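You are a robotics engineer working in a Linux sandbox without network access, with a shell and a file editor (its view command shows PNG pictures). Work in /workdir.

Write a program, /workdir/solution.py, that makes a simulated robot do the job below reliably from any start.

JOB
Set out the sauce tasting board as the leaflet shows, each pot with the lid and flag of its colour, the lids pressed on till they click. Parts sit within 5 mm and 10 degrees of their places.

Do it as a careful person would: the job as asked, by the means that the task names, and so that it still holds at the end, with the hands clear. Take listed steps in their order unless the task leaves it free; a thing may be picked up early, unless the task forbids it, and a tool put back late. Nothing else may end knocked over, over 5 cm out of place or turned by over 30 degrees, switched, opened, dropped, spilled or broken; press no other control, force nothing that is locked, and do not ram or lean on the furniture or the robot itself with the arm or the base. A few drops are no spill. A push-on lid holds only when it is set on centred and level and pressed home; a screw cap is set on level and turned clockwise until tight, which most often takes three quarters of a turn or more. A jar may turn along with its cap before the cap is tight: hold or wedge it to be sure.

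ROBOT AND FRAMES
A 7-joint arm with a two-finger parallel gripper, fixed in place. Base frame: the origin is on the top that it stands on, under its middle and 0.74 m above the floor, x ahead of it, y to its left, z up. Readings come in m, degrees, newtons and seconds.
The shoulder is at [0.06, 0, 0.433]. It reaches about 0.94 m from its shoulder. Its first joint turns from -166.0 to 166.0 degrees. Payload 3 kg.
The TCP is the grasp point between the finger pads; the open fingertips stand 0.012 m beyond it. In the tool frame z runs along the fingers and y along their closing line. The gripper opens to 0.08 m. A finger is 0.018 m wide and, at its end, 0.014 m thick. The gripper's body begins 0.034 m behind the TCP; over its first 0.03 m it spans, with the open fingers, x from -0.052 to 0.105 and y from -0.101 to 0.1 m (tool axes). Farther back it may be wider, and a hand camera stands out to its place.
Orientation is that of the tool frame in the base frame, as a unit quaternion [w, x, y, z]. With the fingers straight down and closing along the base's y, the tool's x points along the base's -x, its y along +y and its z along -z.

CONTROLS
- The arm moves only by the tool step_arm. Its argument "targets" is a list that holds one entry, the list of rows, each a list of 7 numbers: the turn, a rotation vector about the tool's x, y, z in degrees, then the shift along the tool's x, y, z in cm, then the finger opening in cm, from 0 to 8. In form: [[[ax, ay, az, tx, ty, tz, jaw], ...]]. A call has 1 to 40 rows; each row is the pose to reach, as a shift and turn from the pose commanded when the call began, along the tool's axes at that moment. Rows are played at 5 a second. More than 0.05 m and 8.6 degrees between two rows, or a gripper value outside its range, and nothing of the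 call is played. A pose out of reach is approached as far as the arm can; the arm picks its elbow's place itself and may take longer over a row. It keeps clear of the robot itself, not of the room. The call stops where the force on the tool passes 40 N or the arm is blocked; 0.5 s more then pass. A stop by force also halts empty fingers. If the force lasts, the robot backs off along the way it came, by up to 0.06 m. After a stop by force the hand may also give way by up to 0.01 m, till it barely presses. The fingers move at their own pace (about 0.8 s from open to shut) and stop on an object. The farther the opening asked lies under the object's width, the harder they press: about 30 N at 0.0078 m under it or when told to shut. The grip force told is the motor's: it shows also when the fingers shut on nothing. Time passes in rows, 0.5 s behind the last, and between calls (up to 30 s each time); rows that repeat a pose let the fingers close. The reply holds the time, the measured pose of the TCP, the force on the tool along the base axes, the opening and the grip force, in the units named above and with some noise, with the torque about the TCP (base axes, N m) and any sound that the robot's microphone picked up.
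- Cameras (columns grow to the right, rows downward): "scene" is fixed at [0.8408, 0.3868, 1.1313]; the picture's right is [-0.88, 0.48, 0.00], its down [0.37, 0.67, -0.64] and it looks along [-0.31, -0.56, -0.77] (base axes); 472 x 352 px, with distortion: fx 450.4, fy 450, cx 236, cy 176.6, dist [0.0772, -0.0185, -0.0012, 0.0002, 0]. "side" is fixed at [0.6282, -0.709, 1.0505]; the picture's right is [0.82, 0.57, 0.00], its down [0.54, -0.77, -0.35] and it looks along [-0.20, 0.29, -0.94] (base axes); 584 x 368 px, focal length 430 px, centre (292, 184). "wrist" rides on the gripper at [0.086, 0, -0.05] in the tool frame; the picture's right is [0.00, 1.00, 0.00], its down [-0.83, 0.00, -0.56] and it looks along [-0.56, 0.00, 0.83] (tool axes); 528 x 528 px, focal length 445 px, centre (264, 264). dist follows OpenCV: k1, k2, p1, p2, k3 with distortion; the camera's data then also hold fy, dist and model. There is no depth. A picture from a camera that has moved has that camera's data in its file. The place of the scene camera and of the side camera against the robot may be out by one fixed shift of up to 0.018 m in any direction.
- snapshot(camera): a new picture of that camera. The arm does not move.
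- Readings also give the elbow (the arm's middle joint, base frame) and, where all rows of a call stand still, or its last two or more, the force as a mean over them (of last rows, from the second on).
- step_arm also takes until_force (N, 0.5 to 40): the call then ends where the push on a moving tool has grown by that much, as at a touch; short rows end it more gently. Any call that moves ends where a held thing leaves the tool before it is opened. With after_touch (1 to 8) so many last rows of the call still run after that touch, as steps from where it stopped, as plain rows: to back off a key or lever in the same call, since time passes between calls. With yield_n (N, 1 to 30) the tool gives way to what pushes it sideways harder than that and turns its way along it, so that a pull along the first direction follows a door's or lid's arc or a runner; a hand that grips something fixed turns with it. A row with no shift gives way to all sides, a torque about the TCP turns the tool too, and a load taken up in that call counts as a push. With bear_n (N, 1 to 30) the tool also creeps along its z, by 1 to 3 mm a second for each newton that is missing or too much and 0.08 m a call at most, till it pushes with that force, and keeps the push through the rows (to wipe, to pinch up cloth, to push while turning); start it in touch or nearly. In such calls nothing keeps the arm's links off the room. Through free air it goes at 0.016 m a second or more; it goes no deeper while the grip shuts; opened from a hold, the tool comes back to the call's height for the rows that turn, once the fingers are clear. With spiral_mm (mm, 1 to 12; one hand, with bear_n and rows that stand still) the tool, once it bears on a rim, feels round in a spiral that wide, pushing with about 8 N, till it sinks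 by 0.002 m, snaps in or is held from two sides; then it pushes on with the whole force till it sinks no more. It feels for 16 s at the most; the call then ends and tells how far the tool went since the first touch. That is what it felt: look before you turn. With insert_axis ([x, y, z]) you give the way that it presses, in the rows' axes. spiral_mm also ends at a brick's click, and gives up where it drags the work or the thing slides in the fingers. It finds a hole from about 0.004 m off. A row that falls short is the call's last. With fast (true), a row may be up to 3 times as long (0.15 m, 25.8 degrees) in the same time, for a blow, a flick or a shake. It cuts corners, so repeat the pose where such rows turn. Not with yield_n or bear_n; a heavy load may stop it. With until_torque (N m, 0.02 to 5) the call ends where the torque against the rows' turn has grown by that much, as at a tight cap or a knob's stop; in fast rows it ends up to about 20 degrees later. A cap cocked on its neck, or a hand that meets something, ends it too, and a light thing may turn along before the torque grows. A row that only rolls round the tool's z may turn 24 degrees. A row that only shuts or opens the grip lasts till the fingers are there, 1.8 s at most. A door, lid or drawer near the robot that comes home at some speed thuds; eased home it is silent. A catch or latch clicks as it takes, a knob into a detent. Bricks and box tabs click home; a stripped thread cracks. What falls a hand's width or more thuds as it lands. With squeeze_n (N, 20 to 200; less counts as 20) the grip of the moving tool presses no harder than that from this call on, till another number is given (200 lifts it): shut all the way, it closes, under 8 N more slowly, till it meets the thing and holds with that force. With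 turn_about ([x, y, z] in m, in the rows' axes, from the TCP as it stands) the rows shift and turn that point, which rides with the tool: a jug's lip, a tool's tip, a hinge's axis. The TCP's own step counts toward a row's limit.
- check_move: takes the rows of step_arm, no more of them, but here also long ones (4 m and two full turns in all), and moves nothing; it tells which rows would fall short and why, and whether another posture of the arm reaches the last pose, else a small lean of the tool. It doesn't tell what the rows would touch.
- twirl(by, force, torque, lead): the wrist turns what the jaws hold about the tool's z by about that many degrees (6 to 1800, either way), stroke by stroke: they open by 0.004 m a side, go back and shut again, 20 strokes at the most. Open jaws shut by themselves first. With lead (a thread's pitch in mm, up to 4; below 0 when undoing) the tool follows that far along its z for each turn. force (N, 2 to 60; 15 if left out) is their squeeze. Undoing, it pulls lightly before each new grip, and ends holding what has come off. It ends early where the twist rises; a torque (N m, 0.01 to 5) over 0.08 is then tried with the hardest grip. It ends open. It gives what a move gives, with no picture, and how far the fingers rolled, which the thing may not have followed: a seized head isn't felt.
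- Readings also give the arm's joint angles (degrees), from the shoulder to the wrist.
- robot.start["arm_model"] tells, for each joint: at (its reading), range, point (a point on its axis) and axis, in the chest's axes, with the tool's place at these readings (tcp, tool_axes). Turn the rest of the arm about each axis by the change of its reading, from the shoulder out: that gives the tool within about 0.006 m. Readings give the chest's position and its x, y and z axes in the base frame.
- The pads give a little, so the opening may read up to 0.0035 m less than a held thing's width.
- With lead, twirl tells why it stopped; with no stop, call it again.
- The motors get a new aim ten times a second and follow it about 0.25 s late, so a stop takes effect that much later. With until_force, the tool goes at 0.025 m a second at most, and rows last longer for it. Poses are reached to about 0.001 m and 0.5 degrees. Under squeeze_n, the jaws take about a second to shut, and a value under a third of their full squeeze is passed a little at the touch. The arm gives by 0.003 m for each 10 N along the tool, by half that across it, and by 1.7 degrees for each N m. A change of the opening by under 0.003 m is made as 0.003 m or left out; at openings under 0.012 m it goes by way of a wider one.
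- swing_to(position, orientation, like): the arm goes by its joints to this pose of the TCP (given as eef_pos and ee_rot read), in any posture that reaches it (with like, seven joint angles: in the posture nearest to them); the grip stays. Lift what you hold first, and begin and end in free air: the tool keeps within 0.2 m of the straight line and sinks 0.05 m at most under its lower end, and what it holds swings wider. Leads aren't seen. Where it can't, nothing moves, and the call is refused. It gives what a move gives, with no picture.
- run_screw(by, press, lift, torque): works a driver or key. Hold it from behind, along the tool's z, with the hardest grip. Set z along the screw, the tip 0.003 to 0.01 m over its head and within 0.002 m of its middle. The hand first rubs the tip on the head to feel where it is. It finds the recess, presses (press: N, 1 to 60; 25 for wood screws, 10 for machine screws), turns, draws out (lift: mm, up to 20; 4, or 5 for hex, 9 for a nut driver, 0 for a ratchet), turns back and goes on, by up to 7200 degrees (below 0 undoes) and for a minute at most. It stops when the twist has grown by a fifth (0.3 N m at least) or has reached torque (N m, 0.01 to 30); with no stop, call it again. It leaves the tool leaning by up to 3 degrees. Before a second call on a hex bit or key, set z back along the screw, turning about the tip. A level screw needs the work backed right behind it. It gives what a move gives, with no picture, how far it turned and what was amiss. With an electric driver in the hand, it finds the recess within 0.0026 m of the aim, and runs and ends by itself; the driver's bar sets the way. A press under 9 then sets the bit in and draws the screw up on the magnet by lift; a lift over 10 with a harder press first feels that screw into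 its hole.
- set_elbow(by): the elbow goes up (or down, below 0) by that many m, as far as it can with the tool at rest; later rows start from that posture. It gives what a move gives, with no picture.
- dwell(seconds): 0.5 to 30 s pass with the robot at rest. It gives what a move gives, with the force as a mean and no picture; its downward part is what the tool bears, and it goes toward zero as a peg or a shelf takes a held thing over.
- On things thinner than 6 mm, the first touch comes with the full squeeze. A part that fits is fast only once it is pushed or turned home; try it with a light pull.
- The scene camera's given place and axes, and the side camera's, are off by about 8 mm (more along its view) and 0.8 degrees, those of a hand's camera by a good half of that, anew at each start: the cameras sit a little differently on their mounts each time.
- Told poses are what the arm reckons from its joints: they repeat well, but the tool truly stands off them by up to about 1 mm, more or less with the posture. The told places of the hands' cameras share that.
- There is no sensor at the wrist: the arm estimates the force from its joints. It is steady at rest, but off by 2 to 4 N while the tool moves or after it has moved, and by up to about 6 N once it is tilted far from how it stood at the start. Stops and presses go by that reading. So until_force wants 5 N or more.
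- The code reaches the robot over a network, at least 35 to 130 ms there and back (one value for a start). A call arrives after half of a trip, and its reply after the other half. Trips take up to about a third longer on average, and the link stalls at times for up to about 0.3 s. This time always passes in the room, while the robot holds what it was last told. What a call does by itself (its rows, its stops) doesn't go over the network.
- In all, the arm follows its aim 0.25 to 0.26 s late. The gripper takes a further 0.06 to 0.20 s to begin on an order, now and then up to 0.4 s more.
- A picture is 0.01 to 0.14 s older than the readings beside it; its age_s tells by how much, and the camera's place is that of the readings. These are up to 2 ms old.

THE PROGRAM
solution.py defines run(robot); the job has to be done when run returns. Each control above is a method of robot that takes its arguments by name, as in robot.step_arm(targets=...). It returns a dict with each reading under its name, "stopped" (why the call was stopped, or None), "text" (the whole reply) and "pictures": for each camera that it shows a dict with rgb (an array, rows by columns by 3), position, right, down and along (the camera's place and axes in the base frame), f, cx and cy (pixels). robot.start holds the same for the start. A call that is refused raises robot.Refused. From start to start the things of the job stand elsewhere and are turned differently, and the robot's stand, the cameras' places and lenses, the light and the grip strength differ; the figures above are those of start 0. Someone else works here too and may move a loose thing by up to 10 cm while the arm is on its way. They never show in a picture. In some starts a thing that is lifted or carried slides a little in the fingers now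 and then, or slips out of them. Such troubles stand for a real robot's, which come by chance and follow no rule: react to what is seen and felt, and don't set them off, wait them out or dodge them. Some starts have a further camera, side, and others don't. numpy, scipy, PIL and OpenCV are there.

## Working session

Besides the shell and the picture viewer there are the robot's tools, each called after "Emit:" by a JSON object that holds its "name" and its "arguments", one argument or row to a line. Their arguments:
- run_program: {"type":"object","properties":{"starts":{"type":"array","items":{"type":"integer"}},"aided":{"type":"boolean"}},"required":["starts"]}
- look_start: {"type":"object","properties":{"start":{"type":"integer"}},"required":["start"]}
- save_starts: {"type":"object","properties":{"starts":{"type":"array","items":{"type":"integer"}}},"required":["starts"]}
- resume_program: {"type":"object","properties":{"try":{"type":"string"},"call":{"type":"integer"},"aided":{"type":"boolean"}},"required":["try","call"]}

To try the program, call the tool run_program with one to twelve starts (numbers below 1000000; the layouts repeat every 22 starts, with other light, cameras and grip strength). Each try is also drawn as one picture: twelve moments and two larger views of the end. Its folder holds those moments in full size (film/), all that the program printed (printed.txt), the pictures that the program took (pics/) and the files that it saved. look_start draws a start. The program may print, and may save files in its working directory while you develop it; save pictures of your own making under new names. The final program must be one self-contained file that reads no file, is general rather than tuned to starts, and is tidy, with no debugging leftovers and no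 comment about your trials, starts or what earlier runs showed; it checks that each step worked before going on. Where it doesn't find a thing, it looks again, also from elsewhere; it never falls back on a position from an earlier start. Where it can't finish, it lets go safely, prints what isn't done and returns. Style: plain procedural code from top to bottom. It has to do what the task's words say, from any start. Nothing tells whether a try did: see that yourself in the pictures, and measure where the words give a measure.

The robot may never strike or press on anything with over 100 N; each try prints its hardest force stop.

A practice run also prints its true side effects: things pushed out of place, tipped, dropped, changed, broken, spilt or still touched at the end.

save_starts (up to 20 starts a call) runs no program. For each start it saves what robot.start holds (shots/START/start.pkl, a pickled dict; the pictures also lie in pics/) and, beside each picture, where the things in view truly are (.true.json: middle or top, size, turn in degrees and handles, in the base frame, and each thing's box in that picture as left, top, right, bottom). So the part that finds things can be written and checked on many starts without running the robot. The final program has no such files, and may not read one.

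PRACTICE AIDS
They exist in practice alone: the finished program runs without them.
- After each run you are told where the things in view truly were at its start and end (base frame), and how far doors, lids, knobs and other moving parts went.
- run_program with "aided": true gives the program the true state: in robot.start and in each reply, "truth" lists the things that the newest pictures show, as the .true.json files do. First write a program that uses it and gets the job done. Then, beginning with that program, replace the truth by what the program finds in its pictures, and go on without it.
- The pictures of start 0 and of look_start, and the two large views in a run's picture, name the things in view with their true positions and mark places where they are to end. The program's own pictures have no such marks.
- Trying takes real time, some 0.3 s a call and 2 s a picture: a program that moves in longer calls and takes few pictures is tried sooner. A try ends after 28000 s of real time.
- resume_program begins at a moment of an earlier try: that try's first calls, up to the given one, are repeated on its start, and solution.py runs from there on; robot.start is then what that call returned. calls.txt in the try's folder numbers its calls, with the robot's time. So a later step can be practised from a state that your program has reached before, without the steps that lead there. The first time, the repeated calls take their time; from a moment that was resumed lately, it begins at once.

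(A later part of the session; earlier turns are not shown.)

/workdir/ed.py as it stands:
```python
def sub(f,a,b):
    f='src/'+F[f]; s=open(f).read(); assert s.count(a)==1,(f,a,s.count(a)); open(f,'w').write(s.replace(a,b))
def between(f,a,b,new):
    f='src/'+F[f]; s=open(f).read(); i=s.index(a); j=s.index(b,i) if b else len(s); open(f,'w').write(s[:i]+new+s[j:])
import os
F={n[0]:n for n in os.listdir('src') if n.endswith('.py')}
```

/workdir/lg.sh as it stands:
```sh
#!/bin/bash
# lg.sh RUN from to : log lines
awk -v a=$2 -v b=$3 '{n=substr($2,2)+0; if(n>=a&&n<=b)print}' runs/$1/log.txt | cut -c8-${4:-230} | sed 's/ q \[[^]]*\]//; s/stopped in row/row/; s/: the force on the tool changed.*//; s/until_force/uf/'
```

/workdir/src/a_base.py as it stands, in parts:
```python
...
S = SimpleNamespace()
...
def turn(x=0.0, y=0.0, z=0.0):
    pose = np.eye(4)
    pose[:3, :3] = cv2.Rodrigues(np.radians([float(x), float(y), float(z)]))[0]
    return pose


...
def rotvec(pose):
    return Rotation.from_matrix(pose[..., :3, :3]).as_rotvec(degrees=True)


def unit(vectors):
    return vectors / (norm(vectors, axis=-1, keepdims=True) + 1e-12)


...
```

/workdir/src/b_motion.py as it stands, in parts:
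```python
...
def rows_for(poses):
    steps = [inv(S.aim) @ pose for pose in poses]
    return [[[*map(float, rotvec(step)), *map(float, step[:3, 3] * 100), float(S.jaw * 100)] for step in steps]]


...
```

Emit:
{"name": "run_program", "arguments": {
  "starts": [0,1,7,8,9,10,12,13,14,16,18,20],
  "aided": true
}}

```text
start 0: the program ran to its end; ended at 655 s after 362 calls; force stops 0; side effects: none; picture: runs/018_start0/film.png
truly, at the start (base frame, m): maple sauce pot middle [0.464, -0.655, 0.031], turned 17.0 degrees; yellow flag middle [0.44, -0.326, 0.05], turned 90.0 degrees; ginger sauce pot middle [0.379, -0.736, 0.031], turned 34.0 degrees; orange flag middle [0.44, -0.462, 0.05], turned 90.0 degrees; chilli sauce pot middle [0.505, -0.358, 0.027], turned 142.0 degrees; red flag middle [0.44, -0.258, 0.05], turned 90.0 degrees; herb sauce pot middle [0.345, -0.597, 0.031], turned 90.0 degrees; green flag middle [0.44, -0.394, 0.05], turned 90.0 degrees; celery cup middle [0.18, -0.792, 0.021], turned -160.0 degrees; carrot cup middle [0.209, -0.673, 0.055], turned 3.0 degrees; board handle middle [0.238, -0.12, 0.046], turned 90.0 degrees; board handle middle [0.238, -0.04, 0.046], turned 90.0 degrees; yellow pot lid middle [0.447, -0.154, 0.016], turned -176.0 degrees; orange pot lid middle [0.495, -0.268, 0.014], turned 157.0 degrees; red pot lid middle [0.304, 0.023, 0.015], turned 1.0 degrees; green pot lid middle [0.47, 0.027, 0.013], turned -78.0 degrees
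truly, at the end (base frame, m): maple sauce pot middle [0.317, -0.469, 0.043], turned 15.0 degrees; yellow flag middle [0.269, -0.468, 0.062], turned -90.0 degrees; ginger sauce pot middle [0.317, -0.397, 0.043], turned 15.0 degrees; orange flag middle [0.269, -0.397, 0.062], turned 90.0 degrees; chilli sauce pot middle [0.318, -0.324, 0.043], turned -57.0 degrees; red flag middle [0.268, -0.324, 0.062], turned -90.0 degrees; herb sauce pot middle [0.317, -0.251, 0.043], turned 102.0 degrees; green flag middle [0.268, -0.252, 0.062], turned 90.0 degrees; celery cup middle [0.18, -0.792, 0.021], turned -160.0 degrees; carrot cup middle [0.227, -0.288, 0.067], turned 24.0 degrees; board handle middle [0.238, -0.12, 0.046], turned 90.0 degrees; board handle middle [0.238, -0.04, 0.046], turned 90.0 degrees; yellow pot lid middle [0.317, -0.469, 0.062], turned 120.0 degrees; orange pot lid middle [0.317, -0.397, 0.062], turned -44.0 degrees; red pot lid middle [0.318, -0.324, 0.062], turned 43.0 degrees; green pot lid middle [0.317, -0.251, 0.062], turned 172.0 degrees
Not done: green cup, black handle, black handle

start 1: the program ran to its end; ended at 676 s after 393 calls; force stops 0; side effects: none; picture: runs/018_start1/film.png
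truly, at the start (base frame, m): maple sauce pot middle [0.523, -0.676, 0.022], turned -77.0 degrees; yellow flag middle [0.44, -0.326, 0.05], turned 90.0 degrees; ginger sauce pot middle [0.322, -0.688, 0.031], turned 162.0 degrees; orange flag middle [0.44, -0.462, 0.05], turned 90.0 degrees; chilli sauce pot middle [0.506, -0.508, 0.026], turned 121.0 degrees; red flag middle [0.44, -0.258, 0.05], turned 90.0 degrees; herb sauce pot middle [0.408, -0.604, 0.031], turned -5.0 degrees; green flag middle [0.44, -0.394, 0.05], turned 90.0 degrees; celery cup middle [0.423, -0.529, 0.055], turned -8.0 degrees; carrot cup middle [0.204, -0.663, 0.055], turned -166.0 degrees; board handle middle [0.238, -0.12, 0.046], turned 90.0 degrees; board handle middle [0.238, -0.04, 0.046], turned 90.0 degrees; yellow pot lid middle [0.355, -0.123, 0.016], turned 90.0 degrees; orange pot lid middle [0.506, -0.221, 0.012], turned 36.0 degrees; red pot lid middle [0.403, 0.013, 0.016], turned -109.0 degrees; green pot lid middle [0.485, 0.028, 0.012], turned -1.0 degrees
truly, at the end (base frame, m): maple sauce pot middle [0.317, -0.469, 0.043], turned 115.0 degrees; yellow flag middle [0.269, -0.468, 0.062], turned -90.0 degrees; ginger sauce pot middle [0.317, -0.397, 0.043], turned -164.0 degrees; orange flag middle [0.271, -0.397, 0.062], turned 90.0 degrees; chilli sauce pot middle [0.317, -0.324, 0.043], turned -69.0 degrees; red flag middle [0.269, -0.324, 0.062], turned -90.0 degrees; herb sauce pot middle [0.317, -0.253, 0.043], turned 19.0 degrees; green flag middle [0.269, -0.252, 0.062], turned 90.0 degrees; celery cup middle [0.226, -0.432, 0.067], turned -18.0 degrees; carrot cup middle [0.227, -0.288, 0.067], turned -139.0 degrees; board handle middle [0.275, -0.205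, 0.058], turned 90.0 degrees; board handle middle [0.276, -0.516, 0.058], turned 90.0 degrees; yellow pot lid middle [0.317, -0.469, 0.062], turned -154.0 degrees; orange pot lid middle [0.317, -0.397, 0.062], turned 16.0 degrees; red pot lid middle [0.317, -0.324, 0.062], turned 162.0 degrees; green pot lid middle [0.317, -0.253, 0.062], turned -97.0 degrees
The board is set out.

start 7: the program ran to its end; ended at 749 s after 436 calls; force stops 0; side effects: none; picture: runs/018_start7/film.png
truly, at the start (base frame, m): maple sauce pot middle [0.388, -0.718, 0.031], turned -170.0 degrees; yellow flag middle [0.44, -0.326, 0.05], turned 90.0 degrees; ginger sauce pot middle [0.506, -0.446, 0.026], turned -156.0 degrees; orange flag middle [0.44, -0.462, 0.05], turned 90.0 degrees; chilli sauce pot middle [0.245, -0.609, 0.031], turned -121.0 degrees; red flag middle [0.44, -0.258, 0.05], turned 90.0 degrees; herb sauce pot middle [0.452, -0.541, 0.031], turned -8.0 degrees; green flag middle [0.44, -0.394, 0.05], turned 90.0 degrees; celery cup middle [0.263, -0.797, 0.021], turned -179.0 degrees; carrot cup middle [0.24, -0.685, 0.055], turned 90.0 degrees; board handle middle [0.238, -0.12, 0.046], turned 90.0 degrees; board handle middle [0.238, -0.04, 0.046], turned 90.0 degrees; yellow pot lid middle [0.341, -0.109, 0.016], turned -5.0 degrees; orange pot lid middle [0.472, -0.14, 0.016], turned -160.0 degrees; red pot lid middle [0.388, 0.023, 0.015], turned 9.0 degrees; green pot lid middle [0.474, -0.008, 0.016], turned -61.0 degrees
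truly, at the end (base frame, m): maple sauce pot middle [0.317, -0.468, 0.043], turned 165.0 degrees; yellow flag middle [0.271, -0.466, 0.062], turned -90.0 degrees; ginger sauce pot middle [0.317, -0.396, 0.043], turned 8.0 degrees; orange flag middle [0.269, -0.396, 0.062], turned 90.0 degrees; chilli sauce pot middle [0.317, -0.324, 0.043], turned 154.0 degrees; red flag middle [0.269, -0.324, 0.062], turned -90.0 degrees; herb sauce pot middle [0.318, -0.252, 0.043], turned 46.0 degrees; green flag middle [0.267, -0.252, 0.062], turned 90.0 degrees; celery cup middle [0.227, -0.432, 0.067], turned -133.0 degrees; carrot cup middle [0.227, -0.288, 0.067], turned 104.0 degrees; board handle middle [0.274, -0.204, 0.058], turned 90.0 degrees; board handle middle [0.275, -0.515, 0.058], turned -90.0 degrees; yellow pot lid middle [0.317, -0.468, 0.062], turned 127.0 degrees; orange pot lid middle [0.317, -0.396, 0.062], turned 132.0 degrees; red pot lid middle [0.317, -0.324, 0.062], turned -16.0 degrees; green pot lid middle [0.318, -0.252, 0.062], turned -67.0 degrees
The board is set out.

start 8: the program ran to its end; ended at 686 s after 422 calls; force stops 0; side effects: none; picture: runs/018_start8/film.png
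truly, at the start (base frame, m): maple sauce pot middle [0.74, 0.522, 0.031], turned -80.0 degrees; yellow flag middle [0.376, 0.49, 0.05], turned 180.0 degrees; ginger sauce pot middle [0.72, 0.231, 0.031], turned 86.0 degrees; orange flag middle [0.512, 0.49, 0.05], turned 180.0 degrees; chilli sauce pot middle [0.619, 0.501, 0.031], turned -92.0 degrees; red flag middle [0.308, 0.49, 0.05], turned 180.0 degrees; herb sauce pot middle [0.666, 0.435, 0.031], turned 1.0 degrees; green flag middle [0.444, 0.49, 0.05], turned 180.0 degrees; celery cup middle [0.752, 0.43, 0.055], turned -12.0 degrees; carrot cup middle [0.838, 0.337, 0.022], turned 104.0 degrees; board handle middle [0.17, 0.288, 0.046], turned 180.0 degrees; board handle middle [0.09, 0.288, 0.046], turned 180.0 degrees; yellow pot lid middle [0.173, 0.405, 0.016], turned 180.0 degrees; orange pot lid middle [0.198, 0.542, 0.015], turned 136.0 degrees; red pot lid middle [0.074, 0.399, 0.016], turned -46.0 degrees; green pot lid middle [0.054, 0.501, 0.016], turned -150.0 degrees
truly, at the end (base frame, m): maple sauce pot middle [0.517, 0.367, 0.043], turned 33.0 degrees; yellow flag middle [0.518, 0.319, 0.062], turned 0.0 degrees; ginger sauce pot middle [0.446, 0.367, 0.043], turned 112.0 degrees; orange flag middle [0.216, 0.424, 0.024], turned 95.0 degrees; chilli sauce pot middle [0.374, 0.368, 0.043], turned -25.0 degrees; red flag middle [0.374, 0.32, 0.062], turned 180.0 degrees; herb sauce pot middle [0.302, 0.367, 0.043], turned -6.0 degrees; green flag middle [0.302, 0.319, 0.062], turned -180.0 degrees; celery cup middle [0.752, 0.43, 0.055], turned -12.0 degrees; carrot cup middle [0.837, 0.34, 0.022], turned 103.0 degrees; board handle middle [0.17, 0.288, 0.046], turned -180.0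 degrees; board handle middle [0.09, 0.288, 0.046], turned -180.0 degrees; yellow pot lid middle [0.517, 0.367, 0.062], turned -50.0 degrees; orange pot lid middle [0.446, 0.367, 0.062], turned 96.0 degrees; red pot lid middle [0.374, 0.368, 0.062], turned 92.0 degrees; green pot lid middle [0.302, 0.367, 0.062], turned -161.0 degrees
Not done: orange flag, green cup, orange cup, black handle, black handle

start 9: the program ran to its end; ended at 798 s after 443 calls; force stops 0; side effects: none; picture: runs/018_start9/film.png
truly, at the start (base frame, m): maple sauce pot middle [0.461, -0.707, 0.031], turned 114.0 degrees; yellow flag middle [0.44, -0.326, 0.05], turned 90.0 degrees; ginger sauce pot middle [0.364, -0.728, 0.031], turned 133.0 degrees; orange flag middle [0.44, -0.462, 0.05], turned 90.0 degrees; chilli sauce pot middle [0.469, -0.558, 0.031], turned -133.0 degrees; red flag middle [0.44, -0.258, 0.05], turned 90.0 degrees; herb sauce pot middle [0.503, -0.425, 0.027], turned -147.0 degrees; green flag middle [0.44, -0.394, 0.05], turned 90.0 degrees; celery cup middle [0.124, -0.707, 0.021], turned -106.0 degrees; carrot cup middle [0.268, -0.684, 0.055], turned -99.0 degrees; board handle middle [0.238, -0.12, 0.046], turned 90.0 degrees; board handle middle [0.238, -0.04, 0.046], turned 90.0 degrees; yellow pot lid middle [0.368, -0.108, 0.016], turned 147.0 degrees; orange pot lid middle [0.499, -0.144, 0.014], turned -89.0 degrees; red pot lid middle [0.3, 0.024, 0.015], turned -139.0 degrees; green pot lid middle [0.469, 0.032, 0.012], turned 29.0 degrees
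truly, at the end (base frame, m): maple sauce pot middle [0.317, -0.469, 0.043], turned 106.0 degrees; yellow flag middle [0.269, -0.469, 0.062], turned -90.0 degrees; ginger sauce pot middle [0.317, -0.397, 0.043], turned 152.0 degrees; orange flag middle [0.269, -0.397, 0.062], turned 90.0 degrees; chilli sauce pot middle [0.317, -0.324, 0.043], turned -97.0 degrees; red flag middle [0.267, -0.324, 0.062], turned -90.0 degrees; herb sauce pot middle [0.317, -0.252, 0.043], turned 25.0 degrees; green flag middle [0.269, -0.252, 0.062], turned 90.0 degrees; celery cup middle [0.227, -0.433, 0.067], turned 164.0 degrees; carrot cup middle [0.226, -0.288, 0.067], turned -76.0 degrees; board handle middle [0.274, -0.205, 0.058], turned 90.0 degrees; board handle middle [0.275, -0.516, 0.058], turned 90.0 degrees; yellow pot lid middle [0.317, -0.469, 0.062], turned -34.0 degrees; orange pot lid middle [0.317, -0.397, 0.062], turned -132.0 degrees; red pot lid middle [0.317, -0.324, 0.062], turned -131.0 degrees; green pot lid middle [0.317, -0.252, 0.062], turned -84.0 degrees
The board is set out.

start 10: the program ran to its end; ended at 702 s after 410 calls; force stops 0; side effects: none; picture: runs/018_start10/film.png
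truly, at the start (base frame, m): maple sauce pot middle [0.456, -0.666, 0.031], turned -29.0 degrees; yellow flag middle [0.44, -0.326, 0.05], turned 90.0 degrees; ginger sauce pot middle [0.176, -0.759, 0.026], turned -81.0 degrees; orange flag middle [0.44, -0.462, 0.05], turned 90.0 degrees; chilli sauce pot middle [0.424, -0.531, 0.031], turned 140.0 degrees; red flag middle [0.44, -0.258, 0.05], turned 90.0 degrees; herb sauce pot middle [0.305, -0.785, 0.023], turned -7.0 degrees; green flag middle [0.44, -0.394, 0.05], turned 90.0 degrees; celery cup middle [0.175, -0.623, 0.055], turned 176.0 degrees; carrot cup middle [0.173, -0.685, 0.055], turned 92.0 degrees; board handle middle [0.238, -0.12, 0.046], turned 90.0 degrees; board handle middle [0.238, -0.04, 0.046], turned 90.0 degrees; yellow pot lid middle [0.438, -0.075, 0.016], turned -69.0 degrees; orange pot lid middle [0.485, -0.192, 0.016], turned 102.0 degrees; red pot lid middle [0.319, 0.029, 0.013], turned -153.0 degrees; green pot lid middle [0.495, 0.022, 0.011], turned -108.0 degrees
truly, at the end (base frame, m): maple sauce pot middle [0.317, -0.467, 0.043], turned -77.0 degrees; yellow flag middle [0.267, -0.468, 0.062], turned -90.0 degrees; ginger sauce pot middle [0.317, -0.396, 0.043], turned 11.0 degrees; orange flag middle [0.267, -0.396, 0.062], turned 90.0 degrees; chilli sauce pot middle [0.317, -0.325, 0.043], turned 172.0 degrees; red flag middle [0.271, -0.324, 0.062], turned -90.0 degrees; herb sauce pot middle [0.317, -0.252, 0.043], turned -153.0 degrees; green flag middle [0.271, -0.255, 0.062], turned 90.0 degrees; celery cup middle [0.226, -0.432, 0.067], turned -146.0 degrees; carrot cup middle [0.227, -0.287, 0.067], turned 126.0 degrees; board handle middle [0.274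, -0.204, 0.058], turned 90.0 degrees; board handle middle [0.274, -0.516, 0.058], turned 90.0 degrees; yellow pot lid middle [0.317, -0.467, 0.062], turned -147.0 degrees; orange pot lid middle [0.317, -0.396, 0.062], turned 53.0 degrees; red pot lid middle [0.317, -0.325, 0.062], turned 65.0 degrees; green pot lid middle [0.317, -0.252, 0.062], turned -179.0 degrees
The board is set out.

start 12: the program ran to its end; ended at 831 s after 473 calls; force stops 0; side effects: none; picture: runs/018_start12/film.png
truly, at the start (base frame, m): maple sauce pot middle [0.413, -0.719, 0.031], turned -25.0 degrees; yellow flag middle [0.44, -0.326, 0.05], turned 90.0 degrees; ginger sauce pot middle [0.526, -0.482, 0.022], turned 100.0 degrees; orange flag middle [0.44, -0.462, 0.05], turned 90.0 degrees; chilli sauce pot middle [0.457, -0.562, 0.031], turned -85.0 degrees; red flag middle [0.44, -0.258, 0.05], turned 90.0 degrees; herb sauce pot middle [0.506, -0.733, 0.026], turned -47.0 degrees; green flag middle [0.44, -0.394, 0.05], turned 90.0 degrees; celery cup middle [0.314, -0.655, 0.055], turned -77.0 degrees; carrot cup middle [0.234, -0.579, 0.055], turned 54.0 degrees; board handle middle [0.238, -0.12, 0.046], turned 90.0 degrees; board handle middle [0.238, -0.04, 0.046], turned 90.0 degrees; yellow pot lid middle [0.355, -0.123, 0.016], turned 90.0 degrees; orange pot lid middle [0.451, -0.079, 0.016], turned 2.0 degrees; red pot lid middle [0.237, 0.023, 0.017], turned -176.0 degrees; green pot lid middle [0.467, 0.021, 0.014], turned -114.0 degrees
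truly, at the end (base frame, m): maple sauce pot middle [0.317, -0.468, 0.043], turned -23.0 degrees; yellow flag middle [0.269, -0.468, 0.062], turned -90.0 degrees; ginger sauce pot middle [0.316, -0.396, 0.043], turned -139.0 degrees; orange flag middle [0.269, -0.396, 0.062], turned 90.0 degrees; chilli sauce pot middle [0.317, -0.324, 0.043], turned -49.0 degrees; red flag middle [0.271, -0.324, 0.062], turned -90.0 degrees; herb sauce pot middle [0.317, -0.252, 0.043], turned -125.0 degrees; green flag middle [0.267, -0.252, 0.062], turned 90.0 degrees; celery cup middle [0.227, -0.432, 0.067], turned -61.0 degrees; carrot cup middle [0.227, -0.288, 0.067], turned 107.0 degrees; board handle middle [0.275, -0.204, 0.058], turned 91.0 degrees; board handle middle [0.275, -0.516, 0.058], turned 90.0 degrees; yellow pot lid middle [0.317, -0.468, 0.062], turned -151.0 degrees; orange pot lid middle [0.316, -0.396, 0.062], turned -65.0 degrees; red pot lid middle [0.317, -0.324, 0.062], turned 82.0 degrees; green pot lid middle [0.317, -0.252, 0.062], turned -159.0 degrees
The board is set out.

start 13: the program ran to its end; ended at 692 s after 391 calls; force stops 0; side effects: none; picture: runs/018_start13/film.png
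truly, at the start (base frame, m): maple sauce pot middle [0.522, -0.634, 0.022], turned -91.0 degrees; yellow flag middle [0.44, -0.326, 0.05], turned 90.0 degrees; ginger sauce pot middle [0.356, -0.739, 0.031], turned 31.0 degrees; orange flag middle [0.44, -0.462, 0.05], turned 90.0 degrees; chilli sauce pot middle [0.506, -0.517, 0.026], turned -124.0 degrees; red flag middle [0.44, -0.258, 0.05], turned 90.0 degrees; herb sauce pot middle [0.404, -0.598, 0.031], turned -28.0 degrees; green flag middle [0.44, -0.394, 0.05], turned 90.0 degrees; celery cup middle [0.304, -0.614, 0.055], turned -79.0 degrees; carrot cup middle [0.202, -0.717, 0.055], turned 52.0 degrees; board handle middle [0.238, -0.12, 0.046], turned 90.0 degrees; board handle middle [0.238, -0.04, 0.046], turned 90.0 degrees; yellow pot lid middle [0.332, -0.136, 0.016], turned 1.0 degrees; orange pot lid middle [0.497, -0.345, 0.014], turned 129.0 degrees; red pot lid middle [0.352, 0.007, 0.016], turned 35.0 degrees; green pot lid middle [0.475, -0.184, 0.016], turned 20.0 degrees
truly, at the end (base frame, m): maple sauce pot middle [0.317, -0.469, 0.043], turned -13.0 degrees; yellow flag middle [0.271, -0.468, 0.062], turned -90.0 degrees; ginger sauce pot middle [0.317, -0.396, 0.043], turned 21.0 degrees; orange flag middle [0.267, -0.396, 0.062], turned 90.0 degrees; chilli sauce pot middle [0.317, -0.324, 0.043], turned -164.0 degrees; red flag middle [0.269, -0.324, 0.062], turned -90.0 degrees; herb sauce pot middle [0.317, -0.253, 0.043], turned 8.0 degrees; green flag middle [0.271, -0.252, 0.062], turned -90.0 degrees; celery cup middle [0.226, -0.432, 0.067], turned -51.0 degrees; carrot cup middle [0.227, -0.288, 0.067], turned 83.0 degrees; board handle middle [0.275, -0.204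, 0.058], turned 90.0 degrees; board handle middle [0.275, -0.516, 0.058], turned -90.0 degrees; yellow pot lid middle [0.317, -0.469, 0.062], turned 28.0 degrees; orange pot lid middle [0.317, -0.396, 0.062], turned -75.0 degrees; red pot lid middle [0.317, -0.324, 0.062], turned -17.0 degrees; green pot lid middle [0.317, -0.253, 0.062], turned 51.0 degrees
The board is set out.

start 14: the program ran to its end; ended at 630 s after 361 calls; force stops 0; side effects: none; picture: runs/018_start14/film.png
truly, at the start (base frame, m): maple sauce pot middle [0.505, -0.728, 0.031], turned -15.0 degrees; yellow flag middle [0.49, -0.326, 0.05], turned 90.0 degrees; ginger sauce pot middle [0.308, -0.599, 0.031], turned 72.0 degrees; orange flag middle [0.49, -0.462, 0.05], turned 90.0 degrees; chilli sauce pot middle [0.513, -0.559, 0.031], turned 117.0 degrees; red flag middle [0.49, -0.258, 0.05], turned 90.0 degrees; herb sauce pot middle [0.236, -0.588, 0.031], turned 177.0 degrees; green flag middle [0.49, -0.394, 0.05], turned 90.0 degrees; celery cup middle [0.333, -0.799, 0.021], turned 23.0 degrees; carrot cup middle [0.233, -0.687, 0.055], turned -85.0 degrees; board handle middle [0.288, -0.12, 0.046], turned 90.0 degrees; board handle middle [0.288, -0.04, 0.046], turned 90.0 degrees; yellow pot lid middle [0.405, -0.123, 0.016], turned 90.0 degrees; orange pot lid middle [0.495, -0.123, 0.016], turned 90.0 degrees; red pot lid middle [0.407, 0.016, 0.016], turned -144.0 degrees; green pot lid middle [0.532, 0.014, 0.012], turned 36.0 degrees
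truly, at the end (base frame, m): maple sauce pot middle [0.367, -0.467, 0.043], turned 125.0 degrees; yellow flag middle [0.319, -0.468, 0.062], turned -90.0 degrees; ginger sauce pot middle [0.367, -0.397, 0.043], turned 74.0 degrees; orange flag middle [0.319, -0.397, 0.062], turned 90.0 degrees; chilli sauce pot middle [0.367, -0.324, 0.043], turned 110.0 degrees; red flag middle [0.321, -0.324, 0.062], turned -90.0 degrees; herb sauce pot middle [0.367, -0.252, 0.043], turned -123.0 degrees; green flag middle [0.319, -0.252, 0.062], turned 90.0 degrees; celery cup middle [0.333, -0.799, 0.021], turned 23.0 degrees; carrot cup middle [0.277, -0.288, 0.067], turned -66.0 degrees; board handle middle [0.288, -0.12, 0.046], turned 90.0 degrees; board handle middle [0.288, -0.04, 0.046], turned 90.0 degrees; yellow pot lid middle [0.367, -0.467, 0.062], turned -145.0 degrees; orange pot lid middle [0.367, -0.397, 0.062], turned 24.0 degrees; red pot lid middle [0.367, -0.324, 0.062], turned 95.0 degrees; green pot lid middle [0.367, -0.252, 0.062], turned 30.0 degrees
Not done: green cup, black handle, black handle

start 16: the program ran to its end; ended at 718 s after 411 calls; force stops 0; side effects: none; picture: runs/018_start16/film.png
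truly, at the start (base frame, m): maple sauce pot middle [0.485, -0.72, 0.031], turned -77.0 degrees; yellow flag middle [0.44, -0.326, 0.05], turned 90.0 degrees; ginger sauce pot middle [0.345, -0.685, 0.031], turned 90.0 degrees; orange flag middle [0.44, -0.462, 0.05], turned 90.0 degrees; chilli sauce pot middle [0.524, -0.567, 0.022], turned -84.0 degrees; red flag middle [0.44, -0.258, 0.05], turned 90.0 degrees; herb sauce pot middle [0.236, -0.613, 0.031], turned 92.0 degrees; green flag middle [0.44, -0.394, 0.05], turned 90.0 degrees; celery cup middle [0.102, -0.698, 0.022], turned -95.0 degrees; carrot cup middle [0.375, -0.597, 0.055], turned -28.0 degrees; board handle middle [0.238, -0.12, 0.046], turned 90.0 degrees; board handle middle [0.238, -0.04, 0.046], turned 90.0 degrees; yellow pot lid middle [0.355, -0.123, 0.016], turned 90.0 degrees; orange pot lid middle [0.48, -0.113, 0.016], turned -1.0 degrees; red pot lid middle [0.367, 0.009, 0.016], turned 5.0 degrees; green pot lid middle [0.495, -0.027, 0.014], turned 71.0 degrees
truly, at the end (base frame, m): maple sauce pot middle [0.317, -0.469, 0.043], turned 68.0 degrees; yellow flag middle [0.271, -0.469, 0.062], turned -90.0 degrees; ginger sauce pot middle [0.318, -0.396, 0.043], turned 148.0 degrees; orange flag middle [0.271, -0.396, 0.062], turned 90.0 degrees; chilli sauce pot middle [0.317, -0.323, 0.043], turned -167.0 degrees; red flag middle [0.269, -0.325, 0.062], turned -90.0 degrees; herb sauce pot middle [0.318, -0.252, 0.043], turned 125.0 degrees; green flag middle [0.267, -0.252, 0.062], turned 90.0 degrees; celery cup middle [0.227, -0.432, 0.067], turned -151.0 degrees; carrot cup middle [0.226, -0.288, 0.067], turned -14.0 degrees; board handle middle [0.275, -0.204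, 0.058], turned 90.0 degrees; board handle middle [0.276, -0.516, 0.058], turned -90.0 degrees; yellow pot lid middle [0.317, -0.469, 0.062], turned -159.0 degrees; orange pot lid middle [0.318, -0.396, 0.062], turned -72.0 degrees; red pot lid middle [0.317, -0.323, 0.062], turned -34.0 degrees; green pot lid middle [0.318, -0.252, 0.062], turned 110.0 degrees
The board is set out.

start 18: the program ran to its end; ended at 813 s after 448 calls; force stops 0; side effects: none; picture: runs/018_start18/film.png
truly, at the start (base frame, m): maple sauce pot middle [0.41, -0.004, 0.031], turned -137.0 degrees; yellow flag middle [0.39, 0.324, 0.05], turned 90.0 degrees; ginger sauce pot middle [0.236, -0.063, 0.031], turned 74.0 degrees; orange flag middle [0.39, 0.188, 0.05], turned 90.0 degrees; chilli sauce pot middle [0.456, 0.158, 0.026], turned -63.0 degrees; red flag middle [0.39, 0.392, 0.05], turned 90.0 degrees; herb sauce pot middle [0.472, 0.258, 0.022], turned -88.0 degrees; green flag middle [0.39, 0.256, 0.05], turned 90.0 degrees; celery cup middle [0.215, 0.022, 0.055], turned -166.0 degrees; carrot cup middle [0.349, 0.174, 0.055], turned -6.0 degrees; board handle middle [0.188, 0.53, 0.046], turned 90.0 degrees; board handle middle [0.188, 0.61, 0.046], turned 90.0 degrees; yellow pot lid middle [0.32, 0.556, 0.016], turned 1.0 degrees; orange pot lid middle [0.447, 0.438, 0.014], turned 10.0 degrees; red pot lid middle [0.246, 0.682, 0.013], turned 156.0 degrees; green pot lid middle [0.366, 0.678, 0.014], turned 63.0 degrees
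truly, at the end (base frame, m): maple sauce pot middle [0.268, 0.183, 0.043], turned -21.0 degrees; yellow flag middle [0.219, 0.182, 0.062], turned 90.0 degrees; ginger sauce pot middle [0.267, 0.254, 0.043], turned -112.0 degrees; orange flag middle [0.217, 0.255, 0.062], turned 90.0 degrees; chilli sauce pot middle [0.267, 0.327, 0.043], turned -151.0 degrees; red flag middle [0.219, 0.326, 0.062], turned 90.0 degrees; herb sauce pot middle [0.267, 0.399, 0.043], turned 145.0 degrees; green flag middle [0.221, 0.399, 0.062], turned 90.0 degrees; celery cup middle [0.181, 0.22, 0.056], turned -71.0 degrees; carrot cup middle [0.177, 0.362, 0.067], turned 11.0 degrees; board handle middle [0.188, 0.53, 0.046], turned 90.0 degrees; board handle middle [0.188, 0.61, 0.046], turned 90.0 degrees; yellow pot lid middle [0.268, 0.183, 0.062], turned -49.0 degrees; orange pot lid middle [0.267, 0.254, 0.062], turned -56.0 degrees; red pot lid middle [0.267, 0.327, 0.062], turned 145.0 degrees; green pot lid middle [0.267, 0.399, 0.062], turned 54.0 degrees
Not done: green cup, black handle, black handle

start 20: the program ran to its end; ended at 785 s after 423 calls; force stops 0; side effects: none; picture: runs/018_start20/film.png
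truly, at the start (base frame, m): maple sauce pot middle [0.532, -0.703, 0.031], turned -69.0 degrees; yellow flag middle [0.49, -0.326, 0.05], turned 90.0 degrees; ginger sauce pot middle [0.439, -0.72, 0.031], turned -73.0 degrees; orange flag middle [0.49, -0.462, 0.05], turned 90.0 degrees; chilli sauce pot middle [0.492, -0.534, 0.031], turned 49.0 degrees; red flag middle [0.49, -0.258, 0.05], turned 90.0 degrees; herb sauce pot middle [0.272, -0.577, 0.031], turned 14.0 degrees; green flag middle [0.49, -0.394, 0.05], turned 90.0 degrees; celery cup middle [0.294, -0.785, 0.021], turned -20.0 degrees; carrot cup middle [0.171, -0.682, 0.021], turned 69.0 degrees; board handle middle [0.288, -0.12, 0.046], turned 90.0 degrees; board handle middle [0.288, -0.04, 0.046], turned 90.0 degrees; yellow pot lid middle [0.429, -0.141, 0.016], turned -72.0 degrees; orange pot lid middle [0.526, -0.148, 0.016], turned -81.0 degrees; red pot lid middle [0.405, -0.033, 0.016], turned 90.0 degrees; green pot lid middle [0.487, 0.034, 0.013], turned -81.0 degrees
truly, at the end (base frame, m): maple sauce pot middle [0.366, -0.469, 0.043], turned -53.0 degrees; yellow flag middle [0.319, -0.468, 0.062], turned -90.0 degrees; ginger sauce pot middle [0.367, -0.396, 0.043], turned -52.0 degrees; orange flag middle [0.319, -0.396, 0.062], turned 90.0 degrees; chilli sauce pot middle [0.366, -0.324, 0.043], turned 133.0 degrees; red flag middle [0.319, -0.324, 0.062], turned -90.0 degrees; herb sauce pot middle [0.367, -0.252, 0.043], turned 48.0 degrees; green flag middle [0.318, -0.252, 0.062], turned 89.0 degrees; celery cup middle [0.294, -0.785, 0.021], turned -20.0 degrees; carrot cup middle [0.277, -0.289, 0.067], turned -167.0 degrees; board handle middle [0.288, -0.12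, 0.046], turned 90.0 degrees; board handle middle [0.288, -0.04, 0.046], turned 90.0 degrees; yellow pot lid middle [0.366, -0.469, 0.062], turned -47.0 degrees; orange pot lid middle [0.367, -0.396, 0.062], turned -147.0 degrees; red pot lid middle [0.366, -0.324, 0.062], turned -120.0 degrees; green pot lid middle [0.367, -0.252, 0.062], turned -127.0 degrees
Not done: green cup, black handle, black handle
```

```bash
cd /workdir && python3 rep.py 018
```

```text
0 | yP gP oP !swingheld:#94 rP yL gL !swingheld:#153 oL rL yF2 rF oF gF oC | 655.0 #362 END ['green_cup', 'black_handle-', 'black_handle+'] real 735s pics 90 swings 11
1 | oP gP !swingheld:#78 rP park:yP#88 park:yP#102 yP rL gL oL !swingheld:#199 yL yF rF oF gF3 gC oC bH2 bH2 | 676.0 #393 END [] real 697s pics 93 swings 10
7 | gP yP !swingheld:#78 oP rP oL gL3 !confirm:rL#149 rL !swingheld:#187 yL !swingheld:#210 yF !lose:yF#220 oF !swingheld:#259 rF2 gF3 oC park:gC#311 park:gC#325 !swingheld:#337 gC bH3 bH3 | 748.5 #436 END [] real 776s pics 105 swings 10
8 | oP rP gP park:yP#79 !swingheld:#91 !!REFUSED:#93 yP gL2 oL2 !swingheld:#170 rL2 !swingheld:#198 yL3 !swingheld:#227 yF rF gF !swingheld:#279 !insert:oF#319 !put_aside:#319 !lose:oF#324 | 685.7 #422 END ['orange_flag', 'green_cup', 'orange_cup', 'black_handle-', 'black_handle+'] real 719s pics 100 swings 10
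9 | rP !confirm:yP#52 yP oP !swingheld:#107 gP oL gL3 !swingheld:#170 yL !insert:rL#224 !put_aside:#224 !lose:rL#229 rL !swingheld:#269 yF rF oF gF oC park:gC#350 [out of reach#355] gC bH bH | 797.6 #443 END [] real 791s pics 101 swings 7
10 | [SLIP#40] !lose:yP#40 !travel:#40 !insert:yP#40 yP rP oP park:gP#99 !!REFUSED:#116 !swingheld:#128 gP yL3 oL gL rL3 !swingheld:#231 yF rF !lose:rF#264 oF gF !lose:gF#306 gC oC bH bH | 701.5 #410 END [] real 744s pics 100 swings 7
12 | rP yP park:oP#64 [out of reach#82] [out of reach#85] [out of reach#86] !lose:oP#86 [out of reach#88] park:oP#98 oP park:gP#130 gP oL gL3 !swingheld:#213 yL rL(noclick) !confirm:rL#243 rL3 oF2 !swingheld:#311 yF2 rF3 gF2 [out of reach#375] gC oC bH bH2 | 830.4 #473 END [] real 836s pics 113 swings 12
13 | gP oP rP park:yP#79 yP gL3 rL !swingheld:#165 oL2 yL2 !swingheld:#211 yF !lose:yF#221 oF !swingheld:#260 rF gF !lose:gF#288 gC oC bH !swingheld:#354 bH | 691.5 #391 END [] real 768s pics 96 swings 5
14 | oP gP rP yP oL rL gL !swingheld:#159 yL !swingheld:#182 yF !swingheld:#206 rF !lose:rF#216 oF gF oC | 630.2 #361 END ['green_cup', 'black_handle-', 'black_handle+'] real 629s pics 92 swings 8
16 | gP oP yP park:rP#80 rP oL rL3 gL !swingheld:#183 yL !swingheld:#206 yF !swingheld:#230 rF oF !lose:oF#256 gF oC park:gC#297 !confirm:gC#312 gC bH3 !swingheld:#368 bH3 | 717.6 #411 END [] real 740s pics 101 swings 7
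18 | lost9:oF#36 rP yP oP !swingheld:#108 gP2 gL oL rL yL rF2 gF !lose:gF#226 yF oF4 oC park:gC#295 !confirm:gC#309 gC !confirm:gC#335 | 813.1 #448 END ['green_cup', 'black_handle-', 'black_handle+'] real 837s pics 113 swings 18
20 | [SLIP#40] !lose:gP#40 !travel:#40 !insert:gP#40 gP rP oP yP oL yL gL2 !swingheld:#181 rL yF rF2 oF gF3 park:oC#280 [SLIP#289] !lose:oC#289 !travel:#289 park:oC#300 !swingheld:#314 oC | 784.7 #423 END ['green_cup', 'black_handle-', 'black_handle+'] real 853s pics 104 swings 9
```

```bash
cd /workdir
grep -h -B1 "swingheld" runs/018*/log.txt | grep check | sed 's/.*check: would fall short://; s/(1 is at the shoulder)//' | cut -c1-130 | head -14; awk '{n=substr($2,2)+0; if(n>=199&&n<=212)print}' runs/018_start16/log.txt | cut -c8-170
```

```text
 row 17, 18, 19, 20 (row 17: joint 7 at its end ; short by 0.005 m and 125.0 degrees; another posture of the arm reaches the last 
 row 16, 17, 18, 19 (row 16: joint 7 at its end ; short by 0.006 m and 127.0 degrees; another posture of the arm reaches the last 
 row 18, 19, 20 (row 18: joint 7 at its end ; short by 0.005 m and 107.0 degrees; another posture of the arm reaches the last pose
 row 17, 18, 19, 20, 21, 22, 23, 24 (row 17: joint 7 at its end ; short by 0.009 m and 156.0 degrees; another posture of the arm r
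 row 18, 19, 20, 21, 22, 23, 24, 25, 26, 27 (row 18: joint 7 at its end ; short by 0.005 m and 90.0 degrees; another posture of th
 row 15, 16, 17 (row 15: joint 7 at its end ; short by 0.004 m and 78.0 degrees; another posture of the arm reaches the last pose)
 row 17, 18, 19, 20, 21, 22, 23, 24 (row 17: joint 7 at its end ; short by 0.008 m and 160.0 degrees; another posture of the arm r
 row 15, 16, 17 (row 15: joint 7 at its end ; short by 0.004 m and 79.0 degrees; another posture of the arm reaches the last pose)
 row 17, 18, 19, 20 (row 17: joint 7 at its end ; short by 0.004 m and 124.0 degrees; another posture of the arm reaches the last 
 row 15, 16, 17 (row 15: joint 7 at its end ; short by 0.004 m and 79.0 degrees; another posture of the arm reaches the last pose)
 row 16, 17, 18 (row 16: joint 7 at its end ; short by 0.003 m and 64.0 degrees; another posture of the arm reaches the last pose)
 row 17, 18, 19 (row 17: joint 7 at its end ; short by 0.019 m and 148.0 degrees; another posture of the arm reaches the last pose
 row 17, 18, 19, 20, 21, 22, 23 (row 17: joint 7 at its end ; short by 0.008 m and 153.0 degrees; another posture of the arm reach
 row 16, 17, 18 (row 16: joint 7 at its end ; short by 0.003 m and 75.0 degrees; another posture of the arm reaches the last pose)
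#199   . swing   [440.5 -327.7 299.9] F [-2 -1 -2] w17.1 q [-40 3 -0 136 0 41 -133]  
#201   . step_ 6  [441.1 -328.3 138.8] F [-2 -0 0] w17.1 q [-40 26 -0 135 -0 19 -132]  
#202  confirm yellow_flag 0.03 at [441 -327 50] tilt 0 err [1.2 -0.7 0.0] ttilt 0 moved [0.5 1.0 0.0] 
#203  . step_ 15 {'until_force': 9} [441.5 -326.9 79.2] F [-1 -1 1] w17.1 q [-40 35 -0 132 -0 13 -130]  
#204  . step_ 7 {'squeeze_n': 40} [441.5 -326.9 79.3] F [-1 -1 1] w3.5 q [-40 35 -0 132 -0 13 -130]  
#205  . step_ 6  [441.6 -327.2 118.6] F [-1 0 -0] w3.5 q [-40 29 -0 134 -1 17 -130]  
#206    check: would fall short: row 15, 16, 17 (row 15: joint 7 at its end (1 is at the shoulder); short by 0.004 m and 78.0 degrees; another posture of the arm r
#206    !swingheld x
#207     . step_ 6  [440.8 -327.0 301.2] F [-2 1 0] w3.5 q [-41 3 0 136 -0 41 -130]  
#208     . swing   [269.5 -469.0 299.9] F [-1 -0 -2] w3.5 q [-65 5 -1 133 1 42 24]  
#209    . step_ 8  [270.1 -469.2 134.9] F [-1 1 0] w3.5 q [-66 27 0 133 -1 20 25]  
#210   see_held [-0.5 0.1 0.0][0.0 -0.4 -0.0] [0.65, 0.62, 0.62, 0.36, 0.48] at [270 -470 106] tilt 0 err [1.1 -0.1 -0.4] ttilt 0
#210   see_board [-0.1 0.3 0.2][0.0 -0.0 0.2] total [0.8 0.2 0.2][0.2 -0.1 0.0] 0.87
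#211   . step_ 7 {'until_force': 8} [269.6 -469.1 111.9] F [-2 -0 0] w3.5 q [-67 31 1 132 -0 18 24]  
#212   see_held [-0.5 -0.1 -0.0][-0.2 0.7 -0.0] [0.63, 0.61, 0.63, 0.19, 0.15] at [270 -470 83] tilt 1 err [0.7 -0.9 -0.4] ttilt 0
#212   see_board [-0.1 -0.1 0.2][0.0 -0.0 0.0] total [0.6 0.1 0.4][0.2 -0.1 0.0] 0.86
```

```bash
cd /workdir && python3 - <<'EOF'
exec(open('ed.py').read())
between('b','def rows_for','def play','''def rows_for(poses):
    """Poses as rows from the present aim, their turns running on past half a turn."""
    rows, before = [], np.zeros(3)
    for step in inv(S.aim) @ poses:
        short = rotvec(step)
        before = min(short, short - 360 * unit(short), key=lambda angles: norm(angles - before))
        rows.append([*before.tolist(), *(step[:3, 3] * 100).tolist(), float(S.jaw * 100)])
    return [rows]


''')
EOF
./lg.sh 018_start8 272 296 190 | grep -v "check:\|see_board"; ./lg.sh 018_start8 283 285 | grep see_board
```

```text
#273   . step_ 9  [511.6 490.1 139.1] F [-1 1 2] w16.4  
#275  confirm orange_flag 0.09 at [513 490 50] tilt 0 err [0.5 -0.4 0.0] ttilt 0 moved [0.7 -0.5 0.0] 
#276  . step_ 15 {'uf': 9} [512.9 489.3 79.3] F [1 0 2] w16.4  
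#277  . step_ 7 {'squeeze_n': 40} [512.8 489.6 79.4] F [1 2 2] w3.6  
#278  . step_ 7  [512.4 489.6 118.8] F [0 2 -0] w3.6  
#279    !swingheld x
#280     . step_ 6  [511.5 489.4 300.4] F [0 -0 -1] w3.6  
#281     . swing   [445.5 319.2 299.9] F [-0 0 1] w3.6  
#282    . step_ 8  [446.3 318.8 135.7] F [-1 2 0] w3.6  
#283   see_held [-0.9 0.0 0.0][-0.1 0.2 -0.0] [0.62, 0.34, 0.35, 0.45, 0.46] at [447 319 106] tilt 0 err [0.4 -0.1 0.3] ttilt 0
#284   . step_ 7 {'uf': 8} [445.2 318.8 113.1] F [-1 2 -1] w3.6  
#285   see_held [-0.1 -0.1 0.2][0.2 5.7 -0.0] [0.55, 0.28, 0.5, 0.56, 0.56] at [443 319 83] tilt 6 err [-2.6 -0.3 -0.5] ttilt 0
#286   . step_ 16 {'uf': 6} [445.0 318.8 105.1] F [0 -0 1] w3.6 STOP row 7
#287   . step_ 4 {'uf': 8} [444.6 319.1 112.4] F [-0 -0 0] w3.6  
#288   see_held [0.4 -0.1 0.1][-0.0 4.9 -0.0] [0.38, 0.51, 0.45, 0.56, 0.58] at [443 319 83] tilt 5 err [-5.2 -0.2 -0.4] ttilt 6
#289   . step_ 15 {'uf': 6} [444.6 319.2 104.7] F [-0 0 1] w3.6 STOP row 6
#289   correct_height 1.1
#290   . step_ 4 {'uf': 8} [446.4 319.7 111.3] F [-1 1 -0] w3.6  
#291   see_held [0.2 0.0 0.0][-0.1 -2.4 -0.0] [0.53, 0.31, 0.4, 0.53, 0.49] at [447 319 83] tilt 3 err [-5.7 -0.6 -0.4] ttilt 11
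#292   . step_ 15 {'uf': 6} [445.6 320.0 104.9] F [-2 0 0] w3.6 STOP row 6
#293   . step_ 3 {'bear_n': 10, 'spiral_mm': 3.5, 'insert_axis': [0.14960245529372693, -0.0021447807001748636, 0.9887439027806122]} [445.9 319.7 104.2] F [-3 3 7] w3.6 q [51 32 -10 13
#293       t: 506.5|eef_pos: [0.4459, 0.3197, 0.1042]|ee_rot: [0.072, 0.009, 0.997, 0.001]|contact_force: [-3.0, 3.4, 7.1]|mean force: [-0.3, -0.14, 7.76]|moment: [0.07, 0.26, -0.1]|w
#294   . step_ 4 {'uf': 8} [446.8 317.7 108.8] F [-0 1 -0] w3.6  
#295   . step_ 3 {'uf': 8} [446.8 317.8 108.9] F [-0 1 0] w3.6  
#295   correct_height -4.0
#296   . step_ 4 {'uf': 8} [443.4 317.5 113.1] F [1 -0 0] w3.6  
#283   see_board [0.1 0.4 0.2][0.0 0.0 -0.0] total [-0.1 0.3 0.3][-0.0 0.0 0.0] 0.83
#285   see_board [-0.0 -0.1 -0.3][0.0 0.0 0.0] total [-0.1 0.2 -0.0][0.0 0.0 0.0] 0.81
```

```bash
cd /workdir && cat t20.py t23.py; python3 t20.py 018_8:275:orange_flag 018_8:285
```

```text
exec(open('off.py').read())
ims=[]
for a in sys.argv[1:]:
    run,n,*nm=a.split(':'); run=run.replace('_','_start'); v=shot(run,int(n)); p=P(nm[0]) if nm else S.held; pose=v.tool@inv(S.grip) if p is S.held else p.pose
    v.rgb=v.raw.astype(np.float32); i=v.raw.copy()
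    if pose is not None:
      for q in drawn(v,pose,outline(v,p.kind,pose,.003))[0]: cv2.circle(i,tuple(np.clip(q,-999,999).round().astype(int).tolist()),0,(0,255,255),-1)
    cv2.putText(i,a,(5,15),0,.5,(255,255,0)); ims.append(i)
save('a',mont(ims,min(3,len(ims))))
exec(open('off.py').read())
ims=[]
for a in sys.argv[1:]:
    run,n,*nm=a.split(':'); run=run.replace('_','_start'); v=shot(run,int(n)); p=P(nm[0]) if nm else S.held; pose=v.tool@inv(S.grip) if p is S.held else p.pose
    if p is S.held: see_held(v); pose=v.tool@inv(S.grip)
    v.rgb=(v.raw/255)**.7*255
    i=draw(v,p.kind,pose,W=660); cv2.putText(i,a,(5,15),0,.5,(255,255,0)); ims.append(i)
save('a',mont(ims,min(3,len(ims))))
```

View /workdir/v/a.png

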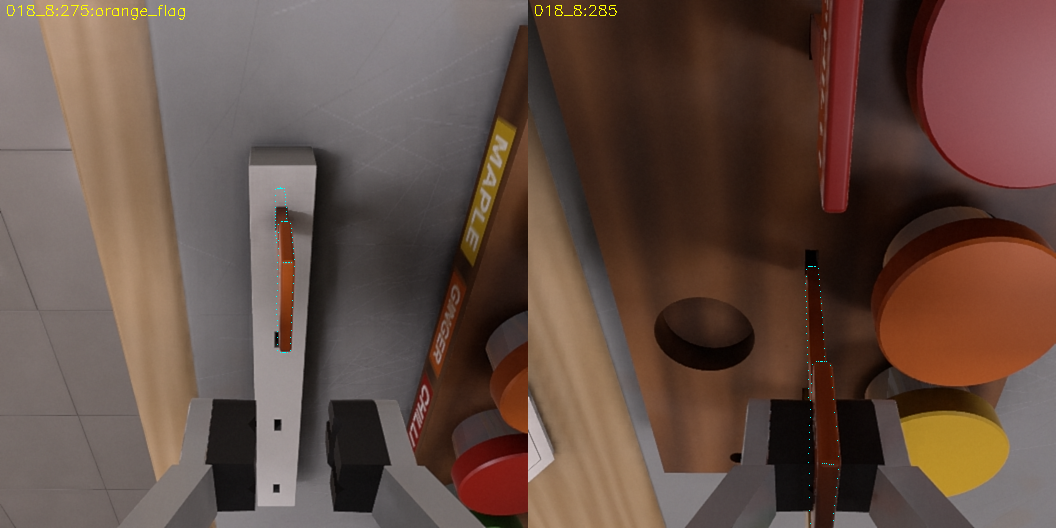

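```bash
cd /workdir && ./lg.sh 018_start9 181 206 170 | grep -v "check:\|   t: \|uf': 8" | sed "s/, 'insert_axis.*}//"; echo; ./lg.sh 018_start13 100 135 150 | grep -v "check:\|   t: \|uf': 8\|see_board" | sed "s/, 'insert_axis.*}//" | grep -A14 "PLAN green_lid"
```

```text
#181  confirm yellow_lid 0.12 at [317 -469 63] tilt 0 err [-0.0 0.2 0.6] ttilt 0 moved [0.0 -0.2 0.2] inplace
#181 == PLAN red_lid final cost 2.5 lean 18,12 FINE
#183   . step_ 17  [315.9 38.8 82.0] F [-0 0 2] w67.1  
#185  confirm red_lid -0.07 at [302 23 10] tilt 8 err [1.9 -0.9 -4.9] ttilt 19 moved [1.7 0.6 -0.1] 
#186  . step_ 14 {'uf': 9} [305.1 25.8 24.3] F [1 2 1] w67.1  
#187  . step_ 7 {'squeeze_n': 40} [305.0 25.7 24.3] F [1 2 1] w56.2  
#188  . step_ 7  [304.3 24.9 64.2] F [0 2 -0] w56.2  
#190    . step_ 17  [319.9 -325.7 114.0] F [1 2 1] w56.2  
#191   see_held [2.7 -0.8 -5.6][0.3 -0.6 0.1] [0.25, 0.33, 0.35, 0.2, 0.26] at [316 -324 106] tilt 1 err [0.1 -0.0 0.5] ttilt 13
#191   see_board [-0.1 0.4 0.2][0.0 -0.0 0.1] total [0.1 0.2 0.6][-0.0 -0.0 -0.0] 0.77
#193   see_held [1.2 0.4 -2.7][0.1 -0.3 0.0] [0.35, 0.49, 0.48, 0.33, 0.32] at [318 -323 80] tilt 0 err [-0.3 0.0 3.6] ttilt 13
#193   see_board [0.0 -0.1 -0.1][0.0 -0.0 0.1] total [0.2 0.0 0.5][-0.0 -0.0 0.1] 0.72
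#194   . step_ 14 {'uf': 6} [322.1 -326.5 76.1] F [0 -0 1] w56.2 STOP row 7
#196   see_held [0.1 0.0 -0.3][-0.4 0.1 -0.1] [0.46, 0.43, 0.46, 0.35, 0.43] at [317 -324 78] tilt 1 err [-0.8 0.2 3.6] ttilt 13
#196   see_board [0.2 0.0 -0.2][0.0 -0.0 -0.0] total [0.3 0.1 0.3][-0.0 -0.0 0.0] 0.73
#197   . step_ 13 {'uf': 6} [321.2 -326.2 76.4] F [0 1 2] w56.2 STOP row 6
#199   see_held [-0.3 0.1 0.1][-0.0 -0.3 -0.0] [0.48, 0.48, 0.48, 0.4, 0.34] at [317 -325 77] tilt 0 err [-0.5 0.1 3.1] ttilt 14
#199   see_board [-0.3 -0.1 0.1][0.0 -0.0 -0.0] total [0.0 0.0 0.4][-0.0 -0.0 0.0] 0.72
#200   . step_ 13 {'uf': 6} [320.8 -326.6 79.0] F [1 0 1] w56.2 STOP row 5
#201   . step_ 11 {'uf': 6} [321.5 -326.9 76.4] F [1 1 1] w56.2 STOP row 4
#202   . step_ 3 {'bear_n': 10, 'spiral_mm': 3.5 [321.5 -323.5 75.1] F [3 -2 7] 
#204   correct_height -3.5
#206   correct_height -3.4

#110 == PLAN green_lid final cost 0.0 lean 0,0 
#112   . step_ 13  [475.9 -184.7 84.5] F [-1 1 1] w71.1  
#114  confirm green_lid 0.12 at [476 -184 16] tilt 0 err [1.3 -0.0 0.0] ttilt 0 moved [0.3 0.4 0.0] 
#115  . step_ 15 {'uf': 9} [476.4 -184.8 24.1] F [1 -1 1] w71.1  
#116  . step_ 7 {'squeeze_n': 40} [476.4 -184.8 24.4] F [1 -0 2] w57.1  
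#117  . step_ 7  [476.2 -184.2 64.6] F [2 -1 0] w57.1  
#119    . step_ 11  [317.5 -252.9 108.5] F [-0 2 0] w57.1  
#120   see_held [0.2 -0.3 -0.6][-0.0 -0.8 -0.0] [0.81, 0.81, 0.81, 0.81, 0.81] at [318 -253 101] tilt 1 err [1.7 -0.0 0.7] ttilt 0
#122   see_held [0.2 -0.0 -0.1][-0.0 0.1 -0.0] [0.82, 0.82, 0.82, 0.82, 0.82] at [318 -253 77] tilt 0 err [1.0 0.1 1.1] ttilt 1
#123   . step_ 13 {'uf': 6} [317.5 -251.9 76.8] F [-0 -0 1] w57.1 STOP row 7: the force on the t
#125   see_held [0.1 -0.0 0.1][-0.1 -1.9 -0.0] [0.82, 0.82, 0.81, 0.81, 0.82] at [318 -253 78] tilt 2 err [1.2 -0.5 0.8] ttilt 1
#126   . step_ 12 {'uf': 6} [318.2 -251.7 77.6] F [1 -1 2] w57.1 STOP row 6: the force on the to
#128   see_held [0.1 -0.0 -0.0][-0.0 -0.0 -0.0] [0.83, 0.83, 0.83, 0.83, 0.83] at [318 -253 78] tilt 0 err [1.0 -0.5 1.2] ttilt 1
#129   . step_ 12 {'uf': 6} [318.1 -252.4 77.6] F [-0 1 0] w57.1 STOP row 7: the force on the to
#130   . step_ 3 {'bear_n': 10, 'spiral_mm': 3.5 [319.6 -2
```

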